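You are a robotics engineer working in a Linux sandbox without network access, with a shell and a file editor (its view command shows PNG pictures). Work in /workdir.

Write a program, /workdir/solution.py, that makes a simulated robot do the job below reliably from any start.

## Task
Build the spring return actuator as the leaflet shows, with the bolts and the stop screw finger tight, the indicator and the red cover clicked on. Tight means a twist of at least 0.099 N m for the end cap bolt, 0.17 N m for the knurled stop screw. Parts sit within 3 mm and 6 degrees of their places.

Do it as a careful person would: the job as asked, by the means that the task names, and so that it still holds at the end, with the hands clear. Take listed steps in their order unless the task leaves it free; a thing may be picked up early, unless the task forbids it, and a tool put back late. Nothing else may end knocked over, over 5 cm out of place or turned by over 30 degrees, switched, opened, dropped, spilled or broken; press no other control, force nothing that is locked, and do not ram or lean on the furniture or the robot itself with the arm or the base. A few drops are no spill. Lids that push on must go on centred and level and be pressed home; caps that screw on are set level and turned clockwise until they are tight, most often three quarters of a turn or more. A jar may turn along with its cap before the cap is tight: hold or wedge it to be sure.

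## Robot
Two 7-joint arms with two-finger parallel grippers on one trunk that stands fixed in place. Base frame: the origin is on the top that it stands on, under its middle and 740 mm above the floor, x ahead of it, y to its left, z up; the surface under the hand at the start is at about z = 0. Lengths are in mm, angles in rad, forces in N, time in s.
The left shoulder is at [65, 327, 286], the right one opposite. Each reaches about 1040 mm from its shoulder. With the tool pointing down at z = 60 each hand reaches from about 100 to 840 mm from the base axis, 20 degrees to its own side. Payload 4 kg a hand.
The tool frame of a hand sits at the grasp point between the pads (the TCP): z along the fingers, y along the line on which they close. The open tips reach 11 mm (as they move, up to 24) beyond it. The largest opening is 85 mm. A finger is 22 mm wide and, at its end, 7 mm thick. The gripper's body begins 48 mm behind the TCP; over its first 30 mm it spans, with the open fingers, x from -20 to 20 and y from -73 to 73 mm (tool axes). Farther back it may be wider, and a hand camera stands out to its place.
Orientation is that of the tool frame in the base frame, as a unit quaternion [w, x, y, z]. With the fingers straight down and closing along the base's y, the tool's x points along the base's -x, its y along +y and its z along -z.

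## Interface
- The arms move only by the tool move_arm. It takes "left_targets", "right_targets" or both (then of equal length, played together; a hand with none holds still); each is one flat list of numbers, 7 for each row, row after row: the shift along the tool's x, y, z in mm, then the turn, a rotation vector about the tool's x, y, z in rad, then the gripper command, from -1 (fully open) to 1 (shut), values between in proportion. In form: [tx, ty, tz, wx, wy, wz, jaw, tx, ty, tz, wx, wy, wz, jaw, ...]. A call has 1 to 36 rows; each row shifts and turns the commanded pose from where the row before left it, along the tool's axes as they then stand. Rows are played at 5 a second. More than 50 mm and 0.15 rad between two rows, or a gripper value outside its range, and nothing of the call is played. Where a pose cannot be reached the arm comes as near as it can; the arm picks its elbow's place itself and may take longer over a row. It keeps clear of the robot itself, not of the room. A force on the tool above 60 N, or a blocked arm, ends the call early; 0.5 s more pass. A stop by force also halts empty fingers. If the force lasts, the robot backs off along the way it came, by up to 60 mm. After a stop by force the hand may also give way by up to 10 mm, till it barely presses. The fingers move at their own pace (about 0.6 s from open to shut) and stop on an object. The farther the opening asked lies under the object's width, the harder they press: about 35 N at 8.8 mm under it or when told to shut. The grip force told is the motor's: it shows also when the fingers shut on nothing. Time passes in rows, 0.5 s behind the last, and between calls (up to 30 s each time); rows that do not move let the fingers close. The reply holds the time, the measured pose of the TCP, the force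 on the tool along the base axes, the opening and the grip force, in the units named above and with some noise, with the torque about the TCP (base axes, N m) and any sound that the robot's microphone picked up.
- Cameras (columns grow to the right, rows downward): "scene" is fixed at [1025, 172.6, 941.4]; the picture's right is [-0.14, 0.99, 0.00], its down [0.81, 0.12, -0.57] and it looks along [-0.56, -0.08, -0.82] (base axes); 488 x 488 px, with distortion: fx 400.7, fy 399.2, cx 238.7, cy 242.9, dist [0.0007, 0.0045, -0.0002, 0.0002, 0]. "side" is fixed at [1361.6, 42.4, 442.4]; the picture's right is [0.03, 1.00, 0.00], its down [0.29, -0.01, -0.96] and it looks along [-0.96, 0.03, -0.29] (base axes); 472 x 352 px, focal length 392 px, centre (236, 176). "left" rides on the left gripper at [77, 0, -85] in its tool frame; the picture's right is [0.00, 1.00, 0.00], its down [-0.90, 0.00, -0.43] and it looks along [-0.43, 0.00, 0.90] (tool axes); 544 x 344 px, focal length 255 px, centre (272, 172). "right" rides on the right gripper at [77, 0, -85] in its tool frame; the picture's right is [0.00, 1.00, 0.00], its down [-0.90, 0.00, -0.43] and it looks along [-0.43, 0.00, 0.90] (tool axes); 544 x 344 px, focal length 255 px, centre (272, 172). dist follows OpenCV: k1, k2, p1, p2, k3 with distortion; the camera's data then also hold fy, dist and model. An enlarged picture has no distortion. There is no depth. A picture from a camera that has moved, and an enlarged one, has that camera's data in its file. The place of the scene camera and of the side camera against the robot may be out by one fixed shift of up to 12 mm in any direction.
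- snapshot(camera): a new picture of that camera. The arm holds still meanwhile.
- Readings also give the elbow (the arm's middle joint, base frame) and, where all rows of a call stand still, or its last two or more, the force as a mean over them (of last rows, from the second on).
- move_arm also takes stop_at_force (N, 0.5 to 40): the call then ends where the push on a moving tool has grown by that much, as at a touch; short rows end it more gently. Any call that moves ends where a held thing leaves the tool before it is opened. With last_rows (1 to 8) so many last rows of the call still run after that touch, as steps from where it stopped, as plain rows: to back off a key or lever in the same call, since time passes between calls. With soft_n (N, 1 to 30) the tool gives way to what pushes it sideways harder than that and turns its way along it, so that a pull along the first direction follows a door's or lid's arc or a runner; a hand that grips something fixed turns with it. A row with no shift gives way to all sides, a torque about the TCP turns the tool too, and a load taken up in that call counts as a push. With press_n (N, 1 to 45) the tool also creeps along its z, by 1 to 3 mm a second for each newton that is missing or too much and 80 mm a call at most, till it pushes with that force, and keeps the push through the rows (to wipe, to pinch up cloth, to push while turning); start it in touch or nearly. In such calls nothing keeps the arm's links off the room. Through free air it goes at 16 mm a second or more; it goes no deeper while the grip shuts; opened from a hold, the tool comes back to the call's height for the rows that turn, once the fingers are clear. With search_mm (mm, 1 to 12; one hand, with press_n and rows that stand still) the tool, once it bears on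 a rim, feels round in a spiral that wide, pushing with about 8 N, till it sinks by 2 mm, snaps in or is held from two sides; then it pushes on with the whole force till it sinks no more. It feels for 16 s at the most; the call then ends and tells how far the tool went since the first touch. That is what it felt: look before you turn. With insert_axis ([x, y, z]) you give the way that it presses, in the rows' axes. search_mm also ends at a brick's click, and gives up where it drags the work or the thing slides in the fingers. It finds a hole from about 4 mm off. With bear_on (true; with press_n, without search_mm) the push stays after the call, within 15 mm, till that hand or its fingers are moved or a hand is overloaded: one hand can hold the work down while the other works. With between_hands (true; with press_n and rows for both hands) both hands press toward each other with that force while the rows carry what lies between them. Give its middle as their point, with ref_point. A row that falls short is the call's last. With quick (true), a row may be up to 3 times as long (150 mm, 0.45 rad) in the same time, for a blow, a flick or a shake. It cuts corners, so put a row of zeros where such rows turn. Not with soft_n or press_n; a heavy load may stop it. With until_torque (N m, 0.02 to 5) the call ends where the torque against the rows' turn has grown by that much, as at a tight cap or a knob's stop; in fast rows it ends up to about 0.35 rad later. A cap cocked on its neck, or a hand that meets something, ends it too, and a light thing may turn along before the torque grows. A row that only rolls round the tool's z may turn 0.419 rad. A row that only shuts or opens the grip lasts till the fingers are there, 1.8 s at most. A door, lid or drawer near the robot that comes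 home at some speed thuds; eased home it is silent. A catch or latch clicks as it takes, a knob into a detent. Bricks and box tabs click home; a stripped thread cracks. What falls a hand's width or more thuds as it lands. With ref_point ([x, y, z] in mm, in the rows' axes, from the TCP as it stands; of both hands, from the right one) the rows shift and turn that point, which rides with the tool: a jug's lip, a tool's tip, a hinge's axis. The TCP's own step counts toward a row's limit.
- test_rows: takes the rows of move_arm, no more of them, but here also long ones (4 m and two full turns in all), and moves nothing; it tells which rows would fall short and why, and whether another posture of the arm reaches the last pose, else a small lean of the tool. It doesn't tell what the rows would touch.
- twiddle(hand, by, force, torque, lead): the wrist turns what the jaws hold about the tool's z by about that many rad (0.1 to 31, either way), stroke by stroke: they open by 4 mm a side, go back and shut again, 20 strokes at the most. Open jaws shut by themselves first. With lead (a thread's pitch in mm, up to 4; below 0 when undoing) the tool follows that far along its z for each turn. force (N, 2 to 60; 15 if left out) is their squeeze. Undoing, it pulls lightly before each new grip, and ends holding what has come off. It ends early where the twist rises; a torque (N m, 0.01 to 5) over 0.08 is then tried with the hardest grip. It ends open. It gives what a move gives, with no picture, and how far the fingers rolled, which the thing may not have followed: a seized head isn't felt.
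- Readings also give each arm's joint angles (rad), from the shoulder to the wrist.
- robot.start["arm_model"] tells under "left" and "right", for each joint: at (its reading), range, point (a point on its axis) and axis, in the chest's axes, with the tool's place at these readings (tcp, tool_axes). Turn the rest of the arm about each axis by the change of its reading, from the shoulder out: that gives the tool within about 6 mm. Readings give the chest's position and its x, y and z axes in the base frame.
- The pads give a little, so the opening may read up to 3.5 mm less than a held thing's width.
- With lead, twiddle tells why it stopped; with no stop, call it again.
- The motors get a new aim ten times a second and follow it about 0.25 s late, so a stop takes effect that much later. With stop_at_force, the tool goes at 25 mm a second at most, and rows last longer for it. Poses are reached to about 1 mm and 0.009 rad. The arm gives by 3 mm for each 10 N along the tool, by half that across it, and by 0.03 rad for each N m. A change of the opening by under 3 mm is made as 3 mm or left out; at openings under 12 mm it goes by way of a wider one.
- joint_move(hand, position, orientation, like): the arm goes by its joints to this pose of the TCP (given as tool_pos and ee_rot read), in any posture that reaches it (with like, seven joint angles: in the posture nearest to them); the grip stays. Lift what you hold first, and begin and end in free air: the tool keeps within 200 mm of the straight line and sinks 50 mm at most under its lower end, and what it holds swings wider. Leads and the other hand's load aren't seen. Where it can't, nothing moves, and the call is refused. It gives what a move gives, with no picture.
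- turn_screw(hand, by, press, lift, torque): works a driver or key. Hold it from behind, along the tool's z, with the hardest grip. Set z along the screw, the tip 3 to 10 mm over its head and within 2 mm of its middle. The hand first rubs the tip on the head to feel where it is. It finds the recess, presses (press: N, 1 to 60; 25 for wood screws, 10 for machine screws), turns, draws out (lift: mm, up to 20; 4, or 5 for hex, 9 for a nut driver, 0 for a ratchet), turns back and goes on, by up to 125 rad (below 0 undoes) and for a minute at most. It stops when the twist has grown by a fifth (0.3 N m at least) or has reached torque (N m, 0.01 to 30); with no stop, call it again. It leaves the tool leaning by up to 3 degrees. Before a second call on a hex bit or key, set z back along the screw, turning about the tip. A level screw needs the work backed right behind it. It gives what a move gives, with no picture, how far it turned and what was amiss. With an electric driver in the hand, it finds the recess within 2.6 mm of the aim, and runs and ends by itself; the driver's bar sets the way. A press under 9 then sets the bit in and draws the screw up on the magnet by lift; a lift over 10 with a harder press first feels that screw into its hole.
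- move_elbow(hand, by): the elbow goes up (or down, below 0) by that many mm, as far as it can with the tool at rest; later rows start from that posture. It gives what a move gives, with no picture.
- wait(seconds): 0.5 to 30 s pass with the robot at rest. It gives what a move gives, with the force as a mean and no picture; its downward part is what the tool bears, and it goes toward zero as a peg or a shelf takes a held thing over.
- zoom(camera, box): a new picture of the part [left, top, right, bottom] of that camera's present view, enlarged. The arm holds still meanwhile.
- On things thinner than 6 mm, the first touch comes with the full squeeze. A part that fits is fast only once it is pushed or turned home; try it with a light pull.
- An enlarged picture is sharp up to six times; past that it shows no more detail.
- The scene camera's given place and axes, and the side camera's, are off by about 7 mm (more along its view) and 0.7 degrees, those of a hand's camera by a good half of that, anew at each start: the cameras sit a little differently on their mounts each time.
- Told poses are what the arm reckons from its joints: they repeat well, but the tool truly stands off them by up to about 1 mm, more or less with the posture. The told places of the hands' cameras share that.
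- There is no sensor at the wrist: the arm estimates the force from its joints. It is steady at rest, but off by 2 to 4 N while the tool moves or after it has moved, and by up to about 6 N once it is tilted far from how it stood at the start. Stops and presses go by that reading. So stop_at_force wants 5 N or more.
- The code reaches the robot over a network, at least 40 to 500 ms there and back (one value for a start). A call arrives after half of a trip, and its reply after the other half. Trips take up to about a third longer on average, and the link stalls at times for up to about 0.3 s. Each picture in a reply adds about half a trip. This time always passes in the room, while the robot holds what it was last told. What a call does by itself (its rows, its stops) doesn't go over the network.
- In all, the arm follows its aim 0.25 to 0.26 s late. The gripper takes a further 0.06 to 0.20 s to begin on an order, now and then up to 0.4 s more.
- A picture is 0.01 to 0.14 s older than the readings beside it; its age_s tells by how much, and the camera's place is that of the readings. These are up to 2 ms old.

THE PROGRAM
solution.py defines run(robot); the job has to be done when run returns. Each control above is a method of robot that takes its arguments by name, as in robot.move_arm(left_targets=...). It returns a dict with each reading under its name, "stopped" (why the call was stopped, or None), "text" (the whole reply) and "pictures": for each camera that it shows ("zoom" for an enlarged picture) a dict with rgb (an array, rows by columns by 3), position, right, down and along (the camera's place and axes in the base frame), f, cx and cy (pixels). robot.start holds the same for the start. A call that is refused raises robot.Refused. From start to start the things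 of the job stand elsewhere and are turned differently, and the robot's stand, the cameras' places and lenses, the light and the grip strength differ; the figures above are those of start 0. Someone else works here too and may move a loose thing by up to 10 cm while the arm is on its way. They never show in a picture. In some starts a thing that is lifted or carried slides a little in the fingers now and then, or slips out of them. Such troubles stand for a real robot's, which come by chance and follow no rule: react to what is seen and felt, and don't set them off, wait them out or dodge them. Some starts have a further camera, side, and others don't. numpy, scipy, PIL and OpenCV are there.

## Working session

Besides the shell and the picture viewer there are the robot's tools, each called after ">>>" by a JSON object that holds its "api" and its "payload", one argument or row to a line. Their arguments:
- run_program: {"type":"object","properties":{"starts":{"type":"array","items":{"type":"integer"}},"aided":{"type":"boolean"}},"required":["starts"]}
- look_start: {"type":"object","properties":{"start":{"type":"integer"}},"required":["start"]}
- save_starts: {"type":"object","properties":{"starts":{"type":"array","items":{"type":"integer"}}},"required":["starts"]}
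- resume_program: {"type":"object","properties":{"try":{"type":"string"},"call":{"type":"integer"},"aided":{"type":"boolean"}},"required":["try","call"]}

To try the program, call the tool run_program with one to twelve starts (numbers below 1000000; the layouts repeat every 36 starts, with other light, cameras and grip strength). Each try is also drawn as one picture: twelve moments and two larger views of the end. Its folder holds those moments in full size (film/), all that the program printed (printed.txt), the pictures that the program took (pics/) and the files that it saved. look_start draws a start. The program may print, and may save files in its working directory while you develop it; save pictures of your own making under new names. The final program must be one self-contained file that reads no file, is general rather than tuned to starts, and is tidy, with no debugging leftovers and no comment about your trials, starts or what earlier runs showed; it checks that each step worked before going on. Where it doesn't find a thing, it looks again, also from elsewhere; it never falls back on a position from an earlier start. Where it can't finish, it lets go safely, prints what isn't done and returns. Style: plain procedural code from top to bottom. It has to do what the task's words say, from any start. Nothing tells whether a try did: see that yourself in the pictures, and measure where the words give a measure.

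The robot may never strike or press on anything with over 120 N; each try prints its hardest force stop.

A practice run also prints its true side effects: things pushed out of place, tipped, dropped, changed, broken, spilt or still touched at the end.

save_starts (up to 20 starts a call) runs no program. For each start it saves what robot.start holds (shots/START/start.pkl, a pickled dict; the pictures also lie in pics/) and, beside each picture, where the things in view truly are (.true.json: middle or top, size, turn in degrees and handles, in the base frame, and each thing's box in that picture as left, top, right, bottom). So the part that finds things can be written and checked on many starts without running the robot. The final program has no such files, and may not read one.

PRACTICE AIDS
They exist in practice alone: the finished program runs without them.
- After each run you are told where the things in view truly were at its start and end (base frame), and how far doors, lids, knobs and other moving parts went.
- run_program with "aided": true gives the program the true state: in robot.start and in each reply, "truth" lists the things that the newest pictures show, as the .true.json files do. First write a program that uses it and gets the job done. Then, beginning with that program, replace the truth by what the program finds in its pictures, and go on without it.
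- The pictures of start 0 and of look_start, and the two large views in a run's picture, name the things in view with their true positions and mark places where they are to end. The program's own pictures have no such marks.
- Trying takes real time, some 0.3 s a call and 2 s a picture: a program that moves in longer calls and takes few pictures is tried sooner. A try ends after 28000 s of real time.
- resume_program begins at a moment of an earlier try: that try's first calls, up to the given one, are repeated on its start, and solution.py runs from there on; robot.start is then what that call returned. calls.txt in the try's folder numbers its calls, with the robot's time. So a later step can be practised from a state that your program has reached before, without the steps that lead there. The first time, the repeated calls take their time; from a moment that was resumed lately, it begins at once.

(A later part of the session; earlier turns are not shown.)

```bash
cd /workdir; cat src/60_grasp.py
```

```text
# ---------------------------------------------------------------- taking and putting down

# A part is gripped across a width that it has over a stretch of its axis, the fingers reaching down to one of the
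# lows; a ring is gripped by its wall, at that radius. Grips after the first serve only to put a part somewhere handier,
# and so do those from end to end.
Grip = collections.namedtuple("Grip", "width stretch lows wall endwise", defaults=[0, False])


def end_to_end(z0, z1):
    return Grip(z1 - z0, (z0, z1), (), endwise=True)


GRIPS = {
    "pinion": [Grip(17.6, (18, 51), (22.5,)), Grip(26, (-31, 18), (-12, -28)), Grip(17.6, (-61, -31), (-56,))],
    "bush": [Grip(33.4, (0.5, 11), (1.9,)), Grip(33.4, (0.5, 11), (-7,)), end_to_end(-11, 11)],
    "collar": [Grip(29.4, (-4, 4), (-3.1,)), end_to_end(-4, 4)],
    "indicator": [Grip(37.4, (-8, 8), (-7, -4)), end_to_end(-8, 8)],
    "piston": [Grip(16, (0, 16), (2,)), Grip(74.2, (-16, 0), (-14,))],
    "spring": [Grip(15.6, (-19, 19), (8, 2, -4)), end_to_end(-19, 19)],
    "seal": [Grip(4.6, (-2.3, 2.3), (-3.8, -2.8, -1.4), 42.6)],
    "end cap": [Grip(29.6, (36, 52), (38.5,))],
    "bolt": [Grip(13, (0, 10), (-1.5, -4.5, -8)), Grip(7.6, (-50, 0), (-25, -38, -52)), end_to_end(-50, 10)],
    "washer": [Grip(20.6, (-1.5, 1.5), (-2.8, -1.2, -0.6))],
    "stop screw": [Grip(21.6, (0, 12.6), (0, -5)), Grip(9.4, (-29, 0), (-25, -34)), end_to_end(-29, 12.6)],
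    "cover": [Grip(28, (0, 13.7), (4, 1.5)), end_to_end(0, 15)],
}
# A part first meets the assembly at entry mm from its place and is let go short mm from it. Stopping up to guided mm
# before that, it is led by chamfers and only wants a press; up to engaged mm before, it is safe to let go of.
# Its turn about its axis is right every key degrees; 0 stands for any.
Job = collections.namedtuple("Job", "entry short guided engaged key")
JOBS = {"pinion": Job(94, 14, 0, 2.5, 0), "bush": Job(40, 0, 13, 13, 0), "collar": Job(18, 0, 9, 4, 0),
        "indicator": Job(10, 0, 6, 5, 180), "piston": Job(71, 0, 12, 8, 360), "spring": Job(32, 0, 0, 3.5, 0),
        "seal": Job(32, 6.2, 0, 4, 0), "end cap": Job(28, 0, 7, 6, 90), "bolt": Job(50, 7.4, 0, 1.5, 0),
        "washer": Job(3, 3, 0, 3, 0), "stop screw": Job(29, 9, 0, 2.5, 0), "cover": Job(11, 0, 0, 5, 0)}
SPINS = range(0, 360, 15)
SPUN = {spin: about(EZ, spin) for spin in SPINS}
STEEPEST_PICK, STEEPEST_DELIVERY = 56, 85  # degrees by which the hand may lean


def hold_pose(grip, tilt, past, low, flip, spin):
    """The tool's pose in a part's frame: tilted off the axis, its tips past it and its lowest corner at low.

    On a wall the hand is tilted outwards; from end to end, low is how far aside of the axis it grips.
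    """
    R = about(EY, tilt) @ frame(-EZ, heading(flip))
    tip = vec(-past, 0, low + 11 * np.sin(np.radians(tilt)))
    if grip.wall:
        R = about(EX, -tilt) @ frame(-EZ, heading(flip))
        tip = vec(0, grip.wall + low * np.tan(np.radians(tilt)), low)
    if grip.endwise:
        R = about(EY, tilt) @ frame(-EZ, heading(flip + 90))
        tip = vec(-past, low, np.mean(grip.stretch))
    return compose((np.zeros(3), about(EZ, spin)), (tip - R[:, 2] * tip_reach(grip.width), R))


def hold_sorts(grip, anywhere):
    """The ways to take a grip, but for the spin about the part's axis, as (cost, way): by how well the pads bear."""
    if grip.wall:
        return [(grip.lows.index(low), (grip, tilt, 0, low, flip))
                for tilt in (15, 8, 0) for low in grip.lows for flip in (0, 180)]
    if grip.endwise:
        return [(2.0 + (aside / 7) ** 2 + ((past - 5) / 4) ** 2, (grip, 90, past, aside, flip))
                for past in (1.5, 3, 5) for aside in (0, -7, 7) for flip in (0, 180)]
    z, length, sorts = np.linspace(*grip.stretch, 40), grip.stretch[1] - grip.stretch[0], []
    lows = (*grip.lows, grip.stretch[0] - 6, grip.stretch[0] - 14) if anywhere else grip.lows
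    for tilt, past, low in itertools.product((*range(0, 91, 10), 110, 130, 150), (-2, 0, 2.5, 5, 8), lows):
        sine, cosine = np.sin(np.radians(tilt)), np.cos(np.radians(tilt))
        above = z - low - 11 * sine
        depth, aside = past * sine + above * cosine, past * cosine - above * sine
        bearing = np.mean(np.clip(depth / min(5, length / 2), 0, 1) * np.clip((11 - np.abs(aside)) / 2, 0, 1)) * length
        sorts.append((bearing, (past * cosine / 8) ** 2 + 0.3 * lows.index(low), (grip, tilt, past, low)))
    ample = min(max(sort[0] for sort in sorts), 18 if grip is GRIPS["pinion"][0] else 9)
    return [(cost + 8 * max(0, 1 - bearing / ample) ** 2, (*way, flip))
            for bearing, cost, way in sorts if bearing > 0.4 * ample for flip in (0, 180)]


def backed(pose, by):
    """A tool pose drawn back along its fingers."""
    return moved(pose, -by * pose[1][:, 2])


def crowding(poses, width, obstacles, ample=7, load=None):
    """A cost for how far the hand's room at these poses falls short of ample."""
    gap = hand_gaps(poses, width, obstacles, load).min(0)
    things, own = gap[:len(obstacles) + 1], gap[len(obstacles) + 1:]
    if things.min() < 0.3 or own.min() < 9:
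        return np.inf
    return np.sum((np.maximum(0, ample - things) / 5) ** 2) + np.sum((np.maximum(0, 35 - own) / 12) ** 2)


def stance(poses):
    """A cost for the arm's posture at the first of these poses and for its lean there, and its joint angles."""
    hand = working_hand()
    found = postures(hand, poses[0])
    if not found or not all(reachable(hand, pose) for pose in poses[1:]) or forearm_gap(hand, [found[0][1]]) < 5:
        return np.inf, None
    return 0.5 * found[0][0] + (angle_between(poses[0][1][:, 2], -EZ) / 35) ** 2, found[0][1]


def best_delivery(thing, hold, width, goals, out):
    """The cheapest of the goals for a part in a given hold, as (cost, tool pose, joint angles)."""
    best, tried = (np.inf, None, None), []
    for pose in (compose(goal, hold) for goal in goals):
        if angle_between(pose[1][:, 2], -EZ) < STEEPEST_DELIVERY:
            tried.append((*stance([pose, moved(pose, out * (JOBS[thing["kind"]].entry + 20))]), pose))
    for cost, joints, pose in sorted(tried, key=lambda entry: entry[0]):
        if cost < best[0]:
            poses = [moved(pose, 2 * out), backed(moved(pose, 2 * out), 15), backed(pose, 45), moved(pose, 25 * out)]
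            cost += crowding(poses, width + 3, others(thing))
            best = min(best, (cost, pose, joints), key=lambda entry: entry[0])
    return best


def lifting(pose, from_under):
    """The tool poses by which a gripped part is lifted: straight up, or drawn out from under something."""
    if from_under:
        return [moved(pose, 10 * EZ), *(backed(moved(pose, 10 * EZ), by) for by in (15, 30, 45, 60, 80))]
    return [moved(pose, 15 * EZ), moved(pose, 50 * EZ)]


def overhung(thing):
    """Whether a part lies under, or nearly under, one that sticks out of the body."""
    X = FORMS[thing["kind"]]["corners"] @ thing["pose"][1].T + thing["pose"][0]
    return X[:, 2].max() < 70 and any(
        distance(FORMS[other["kind"]], other["pose"], X * (1, 1, 0) + SHAFT_HEIGHT * EZ).min() < 15
        for other in S["things"] if other.get("fitted") and abs(other["pose"][1][2, 2]) < 0.5)


def best_approach(thing, pose, width):
    """The cost of gripping a part at a tool pose, with the opening to come in with and the joint angles.

    Where the part seems sunk into what it lies on, that is taken to be lower by as much.
    """
    pose, from_under = moved(pose, thing["sunk"] * EZ), overhung(thing)
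    way_up, load = lifting(pose, from_under), (FORMS[thing["kind"]], compose(inverse(pose), thing["pose"]))
    cramp = crowding([pose, *way_up], width, others(thing))
    if from_under and cramp < np.inf:
        cramp += crowding(way_up[1:], width, others(thing), 10, load)
    cost, joints = stance([pose, backed(pose, 80), way_up[-1]]) if cramp < np.inf else (np.inf, None)
    if cost == np.inf:
        return cost, None, None
    X = FORMS[thing["kind"]]["core"] @ thing["pose"][1].T + thing["pose"][0]
    eye = compose(backed(pose, 25), (CAMERA_PLACE, np.eye(3)))[0]
    cost += cramp / 2 + 2 * covered(X, eye, blockers_near(thing["pose"], thing))
    cost += sum(4 for place, R in thing.get("tried", ())
                if np.linalg.norm(place - pose[0]) < 20 and np.linalg.norm(rotvec(R.T @ pose[1])) < 0.3)
    way = [backed(pose, by) for by in (0, 12, 30, 55, 80)]
    tight, spare = min((crowding(way, width + spare, others()) + (14 - spare) ** 2 / 60, spare)
                       for spare in (min(14, 85 - width), 8, 4))
    return cost + tight, width + spare, joints


def grasp_options(thing, goal_lean, anywhere):
    """The grips worth trying on a part as it lies, as (least cost, own cost, way, end, spin), cheapest first."""
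    kind, R, options = thing["kind"], thing["pose"][1], []
    ends = [R, R @ about(EX, 180)] if kind in TWO_WAY else [R]
    if not KINDS[kind][2]:
        ends = [frame(end[:, 2], EZ if abs(end[2, 2]) < 0.99 else S["body"]["pose"][1][:, 0]) for end in ends]
    sorts = [sort for grip in GRIPS[kind][:None if anywhere else 1] for sort in hold_sorts(grip, anywhere)]
    for (cost, way), end, spin in itertools.product(sorts, ends, SPINS):
        (ahead, aside, upward), tilt = end[2] @ SPUN[spin], np.radians(way[1])
        lean = np.degrees(np.arccos(np.clip(np.sin(tilt) * ahead + np.cos(tilt) * upward, -1, 1)))
        if lean < STEEPEST_PICK and abs(goal_lean - way[1]) < STEEPEST_DELIVERY:
            slope = upward if way[0].endwise else aside
            cost += (slope / 0.3) ** 2 + (wrap(spin - 30, 60) * upward / 12) ** 2 * (kind == "bolt")
            options.append((cost + (lean / 35) ** 2 + ((goal_lean - way[1]) / 35) ** 2, cost, way, end, spin))
    return sorted(options, key=lambda option: option[0])


def plan_grasp(thing, goals, out, approaches, deliveries, anywhere=False):
    """The best grip for taking a part to one of the goals, which it nears from the side that out points to; or None.

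    Approaches and deliveries keep what has been worked out for the part where it lies, and for these goals.
    """
    key, place, best, patience = JOBS[thing["kind"]].key, thing["pose"][0], {"cost": np.inf}, 120
    for least, cost, way, end, spin in grasp_options(thing, angle_between(goals[0][1][:, 2], EZ), anywhere):
        if least > min(best["cost"] - 0.3, 12) or patience <= 0:
            break
        hold, width = hold_pose(*way, spin), way[0].width
        here, there = (way, end.tobytes(), spin), (*way, spin % key if key else 0)
        if cost + deliveries.get(there, (0,))[0] >= best["cost"] - 0.3:
            continue
        if here not in approaches:
            approaches[here] = best_approach(thing, compose((place, end), hold), width)
        approach, spread, joints = approaches[here]
        patience -= best["cost"] < 4
        if cost + approach >= best["cost"] - 0.3:
            continue
        if there not in deliveries:
            deliveries[there] = best_delivery(thing, hold_pose(*there), width, goals, out)
        delivery, pose, far_joints = deliveries[there]
        cost += approach + delivery + (0.2 * np.abs(joints - far_joints).max() if delivery < np.inf else 0)
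        if cost < best["cost"]:
            best = {"cost": cost, "pose": (place, end), "grip": way[0], "hold": hold, "opening": spread,
                    "goal": compose(pose, inverse(hold))}
            note("", best.update(way=(*way[1:], spin, way[0].width)))
    return best if best["cost"] < np.inf else None


def centred(grip, hold):
    """A part's pose in the tool frame once the closing fingers have drawn it to their middle."""
    place, R = inverse(hold)
    if grip.wall:
        wall = place + R @ (grip.wall * unit(hold[0] * (1, 1, 0)))
        return place - wall[1] * EY, R
    gripped = np.mean(grip.stretch) * EZ
    level = frame(R[:, 2] * (EY if grip.endwise else 1 - EY), R[:, 0])
    return (place + R @ gripped) * (1, 0, 1) - level @ gripped, level


def holding():
    """Whether the fingers stand as wide as the part that they should hold."""
    return S["held"] is not None and -3.8 < opening(working_hand()) - S["held"]["grip"].width < 3


def held_pose():
    return compose(tool(working_hand()), S["held"]["in_hand"])


def seen_in_hand(slides):
    """The held part's pose in the tool frame as the camera shows it, with a score; it may have slid down by so much."""
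    thing, (place, R) = S["held"], tool(HAND)
    kind, pose = thing["kind"], compose(held_pose(), thing["bias"])
    pic, blockers = look(middle_of(kind, pose), FORMS[kind]["radius"] + 12), blockers_near(pose)
    down, across, _ = frame(R[:, 1], -EZ).T
    free = freedom([3 * down, 0.5 * across], [4 * R[:, 1]] + [3 * pose[1][:, 2]] * bool(JOBS[kind].key))
    pads = place + R[:, 2] * (tip_reach(opening(HAND)) - 6)
    found = [fit(FORMS[kind], moved(pose, slide * down), [pic], free, 2.0, blockers, pads) for slide in slides]
    pose, share = max(found, key=lambda entry: entry[1])
    return compose(inverse(tool(HAND)), pose), share


def check_hold():
    """Makes sure that the part is still held, and allows for it if it has slid in the fingers."""
    thing = S["held"]
    if not holding():
        raise Trouble(f"the {thing['kind']} is no longer in the fingers")
    seen, share = seen_in_hand((0, 3, 6, 9))
    seen = compose(seen, inverse(thing["bias"]))
    shift, R = compose(inverse(thing["in_hand"]), seen)
    note("slide", thing["kind"], shift, np.degrees(rotvec(R)), round(share, 2), round(thing["share"], 2))
    if share > 0.6 * thing["share"] and (np.linalg.norm(shift) > 1.3 or np.degrees(np.linalg.norm(rotvec(R))) > 2.5):
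        thing["in_hand"] = seen


def still_there(thing, pics):
    """Sets a part's place by the pictures taken on the way down to it; raises where they don't show it there."""
    kind, blockers = thing["kind"], blockers_near(thing["pose"], thing)
    pics = [pic for pic in pics if in_sight(kind, thing["pose"], pic, blockers)[0].mean() > 0.3]
    if pics:
        _, pose = refit(thing, thing["pose"], pics, freedom([2 * EX, 2 * EY], [2 * EZ]), 2.0)
        score = fit(FORMS[kind], pose, pics[-1:], freedom([0.3 * EX, 0.3 * EY]), 1.0, blockers)[1]
        note("hover", kind, pose[0] - thing["pose"][0], round(score, 2), round(thing["score"], 2))
        if score < 0.45 * thing["score"] or np.linalg.norm(middle_of(kind, pose) - middle_of(kind, thing["pose"])) > 4:
            raise Trouble(f"the {kind} is not where it was")
        thing["pose"] = pose


def come_down(thing, hold, width):
    """Brings the open fingers round a part, looking at it on the way; for a flat washer, down until they touch."""
    hand, pics = working_hand(), []
    set_jaws(hand, width)
    travel(hand, backed(compose(thing["pose"], hold), 80))
    for back in (80, 25) if hand == HAND else ():
        if back < 80:
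            checked(line(hand, backed(compose(thing["pose"], hold), back), step=20))
        pics.append(look(middle_of(thing["kind"], thing["pose"]), FORMS[thing["kind"]]["radius"] + 10))
        still_there(thing, pics)
    pose = compose(thing["pose"], hold)
    lies_flat = thing["kind"] == "washer" and hand_gaps([pose], width, others(thing)).min() < 2.5
    line(hand, backed(pose, 18), backed(pose, -4 * lies_flat), step=5, stop_at_force=7 if lies_flat else 10)
    if np.linalg.norm(tool(hand)[0] - pose[0]) > 3 + lies_flat:
        raise Trouble(f"the fingers met something on their way to the {thing['kind']}")


def take(thing, grasp):
    """Grips a part and lifts it."""
    hand = working_hand()
    thing.update(pose=grasp["pose"], grip=grasp["grip"], astray=True, misses=thing.get("misses", 0) + 1)
    thing.setdefault("tried", []).append(compose(grasp["pose"], grasp["hold"]))
    come_down(thing, grasp["hold"], grasp["opening"])
    set_jaws(hand, 0)
    thing["in_hand"] = centred(thing["grip"], compose(inverse(thing["pose"]), tool(hand)))
    thing["bias"], S["held"] = (np.zeros(3), np.eye(3)), thing
    if not holding():
        S["held"] = None
        set_jaws(hand, grasp["opening"])
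        raise Trouble(f"the fingers did not close on the {thing['kind']}")
    forget(thing)
    thing["misses"] = 0
    if hand == HAND:
        seen, thing["share"] = seen_in_hand((0,))
        thing["bias"] = compose(inverse(thing["in_hand"]), seen)
    note("bias", thing["kind"], thing["bias"][0], np.degrees(rotvec(thing["bias"][1])), opening(hand))
    checked(line(hand, *lifting(S["aim"][hand], overhung(thing)), step=18))


def let_go():
    """Opens the fingers, draws them back, and counts the part among the things that stand about."""
    hand, thing = working_hand(), S["held"]
    thing.update(pose=held_pose(), astray=False)
    S["things"].append(thing)
    S["held"] = None
    set_jaws(hand, thing["grip"].width + 6)
    line(hand, backed(S["aim"][hand], 20), backed(S["aim"][hand], 45), step=15)


def put_down(pose):
    """Lowers the held part on to the bench, or a holder, at a pose and lets go of it."""
    hand, there = working_hand(), compose(pose, inverse(S["held"]["in_hand"]))
    travel(hand, moved(there, 45 * EZ))
    checked(line(hand, moved(there, 15 * EZ)))
    line(hand, moved(there, -3 * EZ), step=3, stop_at_force=6)
    let_go()


def room_round(spots, obstacles):
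    """How much room there is round places on the bench; tall things count as nearer than they are."""
    X = spots * (1, 1, 0) + (S["bench"] + 3) * EZ
    return np.min([distance(form, pose, X) - 30 * (form["corners"][:, 2].max() > 100)
                   for form, pose in obstacles + POSTS], axis=0)


def free_spots():
    """Places on the bench among the holders where there is most room for a part."""
    anchors = [thing["pose"][0] for thing in S["things"]
               if thing["kind"] == "foot" or KINDS[thing["kind"]][1] == "dark"]
    spots = np.array([a + (b - a) * share for a, b in itertools.combinations(anchors, 2)
                      for share in np.arange(0.2, 0.85, 0.1)]).reshape(-1, 3) * (1, 1, 0)
    room, chosen = room_round(spots, others()), []
    for spot in spots[np.argsort(-room)][:np.sum(room > 0.6 * room.max(initial=0))]:
        if all(np.linalg.norm(spot - other) > 60 for other in chosen):
            chosen.append(spot)
    return chosen[:3]


def plan_set_up(thing, goals, out=None):
    """A grip for putting a part down elsewhere, turned towards the goals as far as can be; or None.

    Given the side from which the goals are neared, it tries for a place from which the part can go on to them.
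    The seal goes back on its rails, where the fingers can reach under it.
    """
    kind, was, approaches, deliveries, first = thing["kind"], thing["pose"], {}, {}, None
    ups = [up for up, lifts in KINDS[kind][3] if 0 in lifts] + list(circle(1, 12)) * (kind == "indicator")
    spots = free_spots()
    if kind == "seal":
        spots = [plate["pose"][0] * (1, 1, 0) + 15 * EZ for plate in known("seal plate")]
    for up in sorted(ups, key=lambda up: min(angle_between(up, R[2]) for _, R in goals)):
        place, R = resting_poses(kind, up, 0)[0]
        rests = [(spot + place, about(EZ, yaw) @ R) for spot in spots for yaw in range(0, 360, 30)]
        for _ in range(5 if kind in TWO_WAY or angle_between(up, was[1][2]) < 115 or not KINDS[kind][2] else 0):
            grasp = plan_grasp(thing, rests, EZ, approaches, {}, anywhere=True) if rests else None
            if grasp is None:
                break
            thing["pose"], first = grasp["goal"], first or grasp
            onward = grasp if out is None else plan_grasp(thing, goals, out, {}, deliveries)
            thing["pose"] = was
            if onward and onward["cost"] < 11:
                return grasp
            rests = [rest for rest in rests if np.linalg.norm(rotvec(rest[1].T @ grasp["goal"][1])) > 0.6]
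        if first:
            return first
    return None


def put_elsewhere(thing, goals, out=None):
    """Puts a part down in a handier place, if the working hand can grip it; tells whether it could."""
    grasp = plan_set_up(thing, goals, out)
    if grasp:
        note("set up", thing["kind"], working_hand(), grasp["way"], grasp["goal"], grasp["cost"])
        take(thing, grasp)
        put_down(grasp["goal"])
    return grasp is not None


def tips_on(point, R, axis, width):
    """The tool pose with these axes at which the finger tips first touch a point of a face that looks along an axis."""
    edge = 11 * np.sign(R[:, 0] @ axis) * R[:, 0] * (abs(R[:, 0] @ axis) > 0.05)
    return point + edge - R[:, 2] * tip_reach(width), R


def ways_to_slide(thing):
    """The best few shifts over the bench that bring a part into the open, as (cost, shift); none that would roll it."""
    kind, (place, R), obstacles, found = thing["kind"], thing["pose"], others(thing), []
    X, middle = FORMS[kind]["skin"] @ R.T + place + EZ, middle_of(kind, thing["pose"])
    least, spots = min(gaps(X, np.zeros(len(X)), obstacles)[1:].min(), 0) - 0.3, free_spots()
    for az, length in itertools.product(range(0, 360, 15), (40, 70)):
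        shift = heading(az) * length
        way = X + shift * np.linspace(0.1, 1, 10)[:, None, None]
        rolls = abs(R[2, 2]) < 0.4 and kind not in ("bolt", "piston") and abs(heading(az) @ R[:, 2]) < 0.9
        if not rolls and gaps(way, np.zeros(len(X)), obstacles)[:, 1:].min() > least:
            remote = min((np.linalg.norm(spot - middle - shift) for spot in spots), default=0)
            found.append((remote / 100 - min(room_round(middle + shift, obstacles), 50) / 8, shift))
    return sorted(found, key=lambda entry: entry[0])[:4]


def drag(thing):
    """Draws a part into the open under the shut finger tips, if they can reach it; tells whether they could."""
    hand, form, (place, R) = working_hand(), FORMS[thing["kind"]], thing["pose"]
    X, best = form["skin"] @ R.T + place, (np.inf, None, None)
    cores = form["core"][::3] @ R.T + place if form["tube"] else [core_of(thing["kind"], thing["pose"])]
    for (cost, shift), core in itertools.product(ways_to_slide(thing), cores):
        top = vec(*core[:2], X[np.linalg.norm((X - core)[:, :2], axis=1) < 16, 2].max())
        for az, lean in itertools.product(range(0, 360, 15), (0, 15, -15, 30, -30, 45, -45)):
            pose = tips_on(top, tool_down(az, lean), EZ, 0)
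            poses = [moved(pose, shift * share) for share in (0, 0.3, 0.6, 1)] + [backed(pose, 45)]
            total = cost + stance(poses)[0]
            if total < best[0]:
                total += crowding(poses, 0, others(thing))
                best = min(best, (total, pose, shift), key=lambda entry: entry[0])
    _, pose, shift = best
    if pose is None:
        return False
    note("drag", thing["kind"], hand, pose, shift)
    set_jaws(hand, 0)
    travel(hand, backed(pose, 45))
    line(hand, moved(pose, 12 * EZ), moved(pose, -8 * EZ), step=3, stop_at_force=6)
    start = S["aim"][hand]
    line(hand, moved(start, -2.5 * EZ), moved(start, shift - 2.5 * EZ), step=4, stop_at_force=30)
    thing.update(pose=moved(thing["pose"], (tool(hand)[0] - start[0]) * (1, 1, 0)), astray=True, misses=0)
    line(hand, moved(S["aim"][hand], 10 * EZ), step=3)
    line(hand, backed(S["aim"][hand], 40), step=15)
    return True


def by_helper(action, *arguments):
    """Has the other hand do something while the one that looks is out of its way; gives what came of it."""
    park(HAND)
    outcome = action(*arguments)
    park(HELPER)
    return outcome


def clear_round(thing):
    """Puts away a loose part that lies close to another; tells whether there was one that could be gripped."""
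    def gap(other):
        return distance(FORMS[other["kind"]], other["pose"], middle_of(thing["kind"], thing["pose"]))

    for other in sorted(loose_parts(), key=gap):
        if other is not thing and "cleared away" not in other and gap(other) < 70:
            other["cleared away"] = True
            inspect(other)
            if put_elsewhere(other, [other["pose"]]):
                return True
    return False


def set_up(thing, goals, out):
    """Makes a part that can't be gripped for its goals easier to get at."""
    if not (put_elsewhere(thing, goals, out) or clear_round(thing) or by_helper(put_elsewhere, thing, goals)
            or drag(thing) or by_helper(drag, thing)):
        raise DeadEnd(f"the {thing['kind']} can't be gripped where it lies")
```

```bash
cd /workdir; cat src/70_steps.py
```

```text
# ---------------------------------------------------------------- the assembly

SIDEWAYS, UPRIGHT = frame(-EY, EX), np.eye(3)
HOMES = {"pinion": ((0, -15, SHAFT_HEIGHT), SIDEWAYS), "bush": ((0, -47.5, SHAFT_HEIGHT), SIDEWAYS),
         "collar": ((0, -62.3, 99.5), SIDEWAYS), "indicator": ((0, -74, 99.3), SIDEWAYS),
         "piston": ((0, 0, 150), UPRIGHT), "seal": ((0, 0, 152.3), UPRIGHT), "end cap": ((0, 0, 154), UPRIGHT),
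         "washer": ((0, 0, 205.7), UPRIGHT), "stop screw": ((0, 0, 207.2), UPRIGHT),
         "cover": ((0, 0, 209.2), UPRIGHT)}
SPRING_HEIGHT = 163.0
THREADS = {"bolt": (1.25, 0.18), "stop screw": (1.5, 0.3)}  # pitch (mm), and the twist they are taken to (N m)
CLICKING = ("indicator", "cover")
ASKEW = {"indicator": 3.0, "end cap": 0.8}  # degrees of turn about the axis that are set right
GENTLE, FIRM = 18, 48  # N; a hand that points down can push sideways only gently
# Parts that the finger tips push home: on the end at this z, with this opening, and how hard at first.
PUSHED = {"pinion": (61, 0, GENTLE), "bush": (11, 23, FIRM), "collar": (4, 18, GENTLE), "indicator": (8, 0, FIRM),
          "piston": (16, 0, 35), "seal": (2.3, 85, FIRM), "end cap": (52, 18, 40), "cover": (15, 0, FIRM)}
# The other parts drop into their holes, and may then stand out of their places by so many mm.
DROPPED = {"spring": 3.0, "bolt": 7.9, "washer": 2.5, "stop screw": 11.0}


def along(home, by):
    return moved(home, by * home[1][:, 2])


def way_out(pose, home):
    """How far a part at this pose still stands out of its place."""
    return (pose[0] - home[0]) @ home[1][:, 2]


def clicked():
    """Whether the part in work has been heard to snap on, and not to come off again."""
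    return S["heard"].rfind("snap") > S["heard"].rfind("pop")


def press(hand, goal, axis, newtons, idle):
    """Pushes against an axis towards a pose, step by step, up to a force over the idle reading; then eases off."""
    def give():
        return (tool(hand)[0] - S["aim"][hand][0]) @ axis

    for _ in range(14):
        lacking = newtons - (force(hand) - idle) @ axis
        if lacking < 2 or give() > newtons / 1.3 or (tool(hand)[0] - goal[0]) @ axis < -5:
            break
        if line(hand, moved(S["aim"][hand], -axis * min(0.5 + lacking / 2.5, 7)), step=3)["stopped"]:
            break
    note("press", hand, round((force(hand) - idle) @ axis), round(give(), 1), round((tool(hand)[0] - goal[0]) @ axis, 1), S["heard"])
    line(hand, moved(S["aim"][hand], axis * max(give() - 1, 0)), step=3)


def insert(home):
    """Brings the held part into its place, as far as the fingers can follow, and lets go."""
    thing, axis = S["held"], home[1][:, 2]
    job = JOBS[thing["kind"]]

    def carrying(out):
        return compose(along(home, out), inverse(thing["in_hand"]))

    def left():
        return way_out(held_pose(), home) - job.short

    for attempt in range(3):
        travel(HAND, carrying(job.entry + 20))
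        check_hold()
        idle = force(HAND)
        checked(line(HAND, carrying(job.entry + 7)))
        line(HAND, carrying(job.short - (0 if thing["kind"] in ("pinion", "seal") else 3)), step=4, stop_at_force=9)
        note("guarded", thing["kind"], round(left(), 1), S["now"]["stopped"])
        if holding() and 0.5 < left() < job.guided:
            press(HAND, carrying(0), axis, GENTLE, idle)
        if holding() and left() > job.engaged and not clicked():
            play(HAND, [[0] * 6] * 8, press_n=12, search_mm=3 + attempt,
                 insert_axis=(S["aim"][HAND][1].T @ -axis).tolist())
            note("searched", round(left(), 1), S["heard"], S["now"]["stopped"])
        if not holding() or left() < job.engaged or clicked():
            return let_go()
        line(HAND, moved(S["aim"][HAND], axis * (job.entry + 15 - left() - job.short)), step=10)
    raise Trouble(f"the {thing['kind']} did not go in")


def measure(thing, home):
    """Looks at a part in the assembly; gives its pose in the frame of its place, or None if it is out of line."""
    kind, (*across, axis) = thing["kind"], home[1].T
    expected, more = way_out(thing["pose"], home), close_pictures(thing)
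    spins = range(0, 60, 10) if kind == "bolt" else range(-12, 13, 3) if JOBS[kind].key else (0,)
    poses = [along(spun(home, spin, axis), out) for out in np.arange(-2, JOBS[kind].entry + 4, 1.5) for spin in spins
             if abs(out - expected) < 14]
    free = freedom([2 * axis, *across], [*across, 3 * axis][:2 + bool(KINDS[kind][2])])
    pics = []
    for _ in range(2):
        pics += itertools.islice(more, 2)
        rough = scan(FORMS[kind], poses or [home], pics, across, 2.4, blockers_near(home, thing))
        starts = [home, along(home, JOBS[kind].short), *(pose for _, pose in rough[:5])]
        score, pose = max((refit(thing, start, pics, free, 1.5) for start in starts),
                          key=lambda entry: entry[0] - 0.03 * np.linalg.norm(np.cross(entry[1][0] - home[0], axis)))
        off = compose(inverse(home), pose)
        note("measured", kind, off[0], np.degrees(rotvec(off[1])), round(score, 2))
        if score > 0.3 and np.hypot(*off[0][:2]) < 3 and angle_between(off[1][:, 2], EZ) < 10:
            thing["pose"], thing["score"] = pose, score
            return off
    return None


def pushing_pose(thing, home):
    """The best pose in which the finger tips touch the end of a part that is in its place; or None.

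    The fingers stand on other spots than in the push before, where they can.
    """
    (end, width, _), axis, best = PUSHED[thing["kind"]], home[1][:, 2], (np.inf, None)
    for tilt, flip, spin in itertools.product((0, 15, 25, 70), (0, 180), SPINS):
        R = home[1] @ about(EZ, spin) @ about(EY, tilt) @ frame(-EZ, heading(flip))
        pose = tips_on(along(home, end)[0], R, axis, width)
        if angle_between(R[:, 2], -EZ) < (25 if working_hand() == HAND else 91):
            cost = (tilt / 14) ** 2 + stance([pose, moved(pose, 45 * axis)])[0]
            cost += 2 * abs(R[:, 1] @ thing.get("pushed across", np.zeros(3)))
            if cost < best[0]:
                cost += crowding([moved(pose, 3 * axis), moved(pose, 45 * axis)], width, others(thing), 14)
                best = min(best, (cost, pose), key=lambda entry: entry[0])
    return best[1]


def push(thing, home, newtons):
    """Pushes on the end of a part with the finger tips; gives how far out it then felt, or None if out of reach."""
    hand, axis, pose = working_hand(), home[1][:, 2], pushing_pose(thing, home)
    if pose is None:
        return None
    clear = moved(pose, (way_out(thing["pose"], home) + 30) * axis)
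    set_jaws(hand, PUSHED[thing["kind"]][1])
    travel(hand, clear)
    idle = force(hand)
    line(hand, moved(pose, -3 * axis), step=4, stop_at_force=10)
    press(hand, pose, axis, newtons, idle)
    felt = (tool(hand)[0] - pose[0]) @ axis
    thing["pose"] = along(thing["pose"], max(felt, 0) - way_out(thing["pose"], home))
    thing["pushed across"] = pose[1][:, 1]
    note("pushed", thing["kind"], round(felt, 1), pose)
    if line(hand, clear, step=10)["stopped"]:
        checked(line(hand, clear, step=10))
    return felt


def push_home(thing, home, newtons):
    """Pushes a part home: firmly from the side with the helping hand, else with the one that brought it."""
    felt = by_helper(push, thing, home, newtons) if abs(home[1][2, 2]) < 0.5 and newtons > GENTLE else None
    if felt is None:
        felt = push(thing, home, newtons)
    if felt is None:
        raise DeadEnd(f"the {thing['kind']} can't be reached to push it home")
    return felt


def turn_home(thing, home, degrees):
    """Takes hold of a part in the assembly as it was brought there, and turns it about its axis."""
    hold, width = inverse(thing["in_hand"]), thing["grip"].width + 10
    come_down(thing, hold, width)
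    set_jaws(HAND, 0)
    thing["pose"] = spun(thing["pose"], degrees, home[1][:, 2])
    line(HAND, compose(thing["pose"], hold), compose(thing["pose"], hold))
    set_jaws(HAND, width)
    line(HAND, backed(S["aim"][HAND], 45), step=15)


def seat(thing, home):
    """Checks that a part that was let go is in its place, and sets it right if need be; False if it isn't there."""
    kind, felt, turns = thing["kind"], None, 0
    for _ in range(9):
        off = measure(thing, home)
        if off is None or kind in DROPPED:
            return off is not None and off[0][2] < DROPPED[kind]
        askew = azimuth(off[1][:, 0])
        if abs(askew) > ASKEW.get(kind, 180) and turns < 3:
            turn_home(thing, home, -askew)
            turns += 1
        elif felt is None:
            felt = push_home(thing, home, PUSHED[kind][2])
        elif clicked() if kind in CLICKING else felt + off[0][2] < 3.2:
            return True
        else:
            felt = push_home(thing, home, FIRM)
    raise DeadEnd(f"the {kind} does not go home")


def next_loose(kind):
    """The loose part of a kind to take next: awkward ones first, while there is most room for the hand."""
    loose = [thing for thing in known(kind) if not thing["fitted"]]
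    if not loose:
        return search(kind)
    return min(loose, key=lambda thing: abs(thing["pose"][1][2, 2]) * 1000
               + min(distance(*post, thing["pose"][0]) for post in POSTS))


def make_safe():
    """After a step has gone wrong: draws the hands back and puts down what is still held."""
    hand, thing = working_hand(), S["held"]
    if holding():
        set_jaws(hand, 0)
    if holding():
        put_down(thing["pose"])
    elif thing:
        thing["pose"], S["held"] = (held_pose()[0] * (1, 1, 0) + (S["bench"] + 15) * EZ, held_pose()[1]), None
    line(hand, backed(S["aim"][hand], 30), step=15)
    park(HELPER)


def recover(trouble):
    """Gets ready for another try after a trouble, unless that is of no use."""
    if isinstance(trouble, DeadEnd):
        raise trouble
    print(f"Trying again: {trouble}.")
    try:
        make_safe()
    except (Trouble, S["robot"].Refused):
        make_safe()


def fetch(thing, home):
    """Takes a loose part and puts it into a place; gives the place as it is turned to take the part, or None."""
    job = JOBS[thing["kind"]]
    goals = [along(spun(home, spin, home[1][:, 2]), job.short) for spin in range(0, 360, job.key or 15)]
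    inspect(thing)
    if thing.get("misses", 0) > 2 and drag(thing):
        return None
    grasp = plan_grasp(thing, goals, home[1][:, 2], {}, {})
    note("grasp", thing["kind"], grasp and (grasp["way"], round(grasp["cost"], 1), grasp["opening"]))
    if grasp is None:
        set_up(thing, goals, home[1][:, 2])
        return None
    take(thing, grasp)
    S["heard"], place = "", along(grasp["goal"], -job.short)
    insert(place)
    return place


def assemble(kind, home):
    """Fits a part of a kind at a place; gives the part."""
    thing, place = next_loose(kind), None
    for _ in range(16):
        try:
            place = place or fetch(thing, home)
            if place and seat(thing, place):
                thing["fitted"], thing["home"], S["bumped"] = True, place, []
                S["looked in vain"].clear()
                return thing
            if place:
                place, thing["astray"] = None, True
        except (Trouble, S["robot"].Refused) as trouble:
            recover(trouble)
    raise DeadEnd(f"the {kind} could not be fitted")


def turning_hold(thing):
    """The handiest grip from straight above on the head of a bolt or screw, leaving the wrist room to roll."""
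    def awkwardness(hold):
        pose = compose(thing["pose"], hold)
        return (min((cost + abs(joints[6] + 1.25) for cost, joints in postures(HAND, pose)), default=np.inf)
                + crowding([pose], thing["grip"].width + 12, others(thing)))

    thing["pose"] = thing["pose"][0], frame(EZ, thing["pose"][1][:, 0])
    return min((hold_pose(thing["grip"], 0, 0, 4.5, 0, spin) for spin in range(30, 390, 60)), key=awkwardness)


def screw_down(thing):
    """Turns a bolt or screw that stands in its hole with the fingers; tells whether the twist rose as asked."""
    kind, home = thing["kind"], thing["home"]
    pitch, torque = THREADS[kind]
    hold = turning_hold(thing)
    come_down(thing, hold, thing["grip"].width + 12)
    set_jaws(HAND, 0)
    line(HAND, moved(S["aim"][HAND], -3 * EZ), step=3, stop_at_force=6)
    for _ in range(6):
        stopped = call("twiddle", hand=HAND, by=31, force=15, torque=torque, lead=pitch)["stopped"] or ""
        above = tool(HAND)[0][2] - compose(home, hold)[0][2]
        note("twiddled", round(above, 1), S["now"].get("fingers rolled"), stopped)
        if stopped or above < -4:
            break
    S["aim"][HAND], S["jaw"][HAND] = tool(HAND), 1 - 2 * opening(HAND) / 85
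    thing["pose"] = along(home, max(0, above))
    line(HAND, backed(S["aim"][HAND], 45), step=15)
    return "torque" in stopped


def tighten(thing):
    """Screws a bolt or screw down until it is both tight and seen to be in its place."""
    for _ in range(4):
        try:
            tight = screw_down(thing)
            off = measure(thing, thing["home"])
            if tight and off is not None and off[0][2] < 1.5:
                return
        except (Trouble, S["robot"].Refused) as trouble:
            recover(trouble)
            measure(thing, thing["home"])
    raise DeadEnd(f"the {thing['kind']} did not come tight")


def fit_springs():
    pockets = in_body((0, 0, SPRING_HEIGHT))[0], frame(EZ, known("piston")[0]["pose"][1][:, 0])
    for k in (0, 2, 4, 1, 3, 5):
        assemble("spring", compose(pockets, (POCKETS[k], UPRIGHT)))


def fit_seal():
    """Fits the seal, and sets right any spring that has been nudged on the way."""
    assemble("seal", in_body(*HOMES["seal"]))
    for spring in known("spring"):
        if not seat(spring, spring["home"]):
            spring["fitted"] = False
            assemble("spring", spring["home"])


def fit_bolts():
    holes = in_body((0, 0, CAP_TOP))[0], frame(EZ, known("end cap")[0]["pose"][1][:, 0])
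    bolts = [assemble("bolt", compose(holes, (BOLT_PLACES[k], UPRIGHT))) for k in (0, 2, 1, 3)]
    for bolt in bolts:
        tighten(bolt)


STEPS = ("pinion", "bush", "collar", "indicator", "piston", "springs", "seal", "end cap", "bolts", "washer",
         "stop screw", "cover")


def do_step(step):
    if step == "springs":
        fit_springs()
    elif step == "seal":
        fit_seal()
    elif step == "bolts":
        fit_bolts()
    elif step == "stop screw":
        tighten(assemble(step, in_body(*HOMES[step])))
    else:
        assemble(step, in_body(*HOMES[step]))


def run(robot):
    begin(robot)
    to_do = list(STEPS)
    try:
        survey()
        while to_do:
            do_step(to_do[0])
            del to_do[0]
    except Exception as trouble:  # whatever it is, the part in the hand is to be put down safely
        print(f"Stopped: {trouble}.")
    try:
        if to_do:
            make_safe()
        park(HAND)
    except Exception as trouble:
        print(f"The hand could not be parked: {trouble}.")
    print("Not done: " + ", ".join(to_do) + "." if to_do else "The actuator is built.")
```

```bash
cd /workdir; cat tk.py tz6.py tz2.py; ls runs | tail -12; d=$(ls -d runs/030*101*); cat $d/printed.txt; ls $d; wc -l $d/calls.txt; cat runs/030*89*/printed.txt
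```

```text
"kinematic chain tests"
from tr import *
from fake import Fake
from mc import stage
def rig(d,n,tag=None):
    d=load(d,n,tag); f=Fake(0,sol); f.now=dict(S['now']); S['robot']=f; S['heard']=''; S['bumped']=[]
    for h in ('left','right'):
        pose=REST[h] if h=='right' else HIGH_UP; f.put(h,pose,postures(h,pose)[0][1]); f.now[h+'_width']=85; f.now[h+'_ft_force']=[0,0,0]
    S['now']=dict(f.now); S['aim']={h:tool(h) for h in SHOULDER}; S['jaw']=dict.fromkeys(SHOULDER,-1.0)
    sol.holding=lambda:S['held'] is not None
    sol.still_there=lambda *a:None; sol.look=lambda *a:None; sol.seen_in_hand=lambda s:(S['held']['in_hand'],1.0)
    def insp(t): t.setdefault('sunk',0); t.setdefault('score',1)
    sol.inspect=insp
    return f
def go(th,home):
    t=time.time(); print(th['kind'],show(th['pose']),flush=True); th.setdefault('sunk',0); th['score']=1
    def ins(place): print('   INSERT',f'{time.time()-t:.0f}s cpu, robot {S["robot"].t:.0f}s'); S['held']=None
    sol.insert=ins
    for k in range(7):
        try:
            if sol.fetch(th,home): return True
        except Trouble as e: print('   TROUBLE',e,f'{time.time()-t:.0f}s'); return False
    print('   LOOP'); return False
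def home_of(kind): return in_body(*HOMES[kind]) if kind in HOMES else in_body(BOLT_PLACES[2]+190*EZ) if kind=='bolt' else in_body((25,0,163))
def put(kind,p,up,yaw,k=0):
    th=[t for t in known(kind) if not t['fitted']][k]; z,R=resting_poses(kind,up,0)[0]; th['pose']=(in_body((p[0],p[1],0))[0]*(1,1,0)+z+p[2]*EZ,about(EZ,yaw)@R); return th
from tk import *
for name in ['027_start%d'%s for s in (29,31,32,33,34,35,60,63)]+['024_start%d'%s for s in (8,11,15,16)]+['022_start%d'%s for s in (1,2,4,5,7,9,10,13)]:
    rig(name,80,'surveyed'); stage('seal'); th=known('seal')[0]; th['sunk']=0; home=in_body(*HOMES['seal']); job=JOBS['seal']
    goals=[along(spun(home,sp,EZ),job.short) for sp in range(0,360,15)]
    g=plan_grasp(th,goals,EZ,{},{}); print(name,g and (g['way'],round(g['cost'],1),g['opening']),flush=True)
from tk import *
import sys,json
def zp(d,k,width=85):
    raw=loadpic(zooms(d)[k]); p=picture(raw,S['camera_error']); T=compose(p['told'],inverse(S['view']['mount'])); p['fingers']=[(hand_form(width),T)]; return p
def replay_survey(name,lots):
    d='/workdir/runs/'+name; load('025_start40',60,'surveyed')
    S['things']=[]; S['camera_error']=np.zeros(6); S['bench']=0.0; n=[0]
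    def nxt(*a): n[0]+=1; return zp(d,n[0]-1)
    sol.shoot=sol.look=nxt; sol.visit=lambda p:True; sol.park=lambda h:None
    st=sol.STATIONS; sol.STATIONS=st[:lots]; t=time.time(); survey(); sol.STATIONS=st
    pickle.dump({k:S[k] for k in ('things','camera_error','bench','body','gain')},open(f'v/zs_{name}.pkl','wb'))
    print(name,'missing',[k for k in KINDS if missing(k)],n,f'{time.time()-t:.0f}s')
    print('  ','; '.join(f"{t['kind']} {np.round(t['pose'][0]).astype(int).tolist()}" for t in S['things']),flush=True)
for a in sys.argv[1:]:
    name,lots=a.split(':'); replay_survey(name,int(lots))
029_start85
030_start101
030_start80
030_start83
030_start86
030_start87
030_start88
030_start89
030_start90
030_start91
030_start96
030_start99
Trying again: the fingers did not close on the seal.
Trying again: a move was cut short (stopped in row 1 (left hand): the held thing left the tool; the commanded pose is now the measured one).
Trying again: the fingers did not close on the seal.
Trying again: a move was cut short (stopped in row 3 (left hand): the held thing left the tool; the commanded pose is now the measured one).
Stopped: the seal could not be fitted.
Not done: seal, end cap, bolts, washer, stop screw, cover.
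calls.txt
film
film.png
pics
printed.txt
solution.py
837 runs/030_start101/calls.txt
Trying again: a move was cut short (stopped in row 1 (left hand): the held thing left the tool; the commanded pose is now the measured one).
Stopped: no indicator was found.
Not done: indicator, piston, springs, seal, end cap, bolts, washer, stop screw, cover.
```

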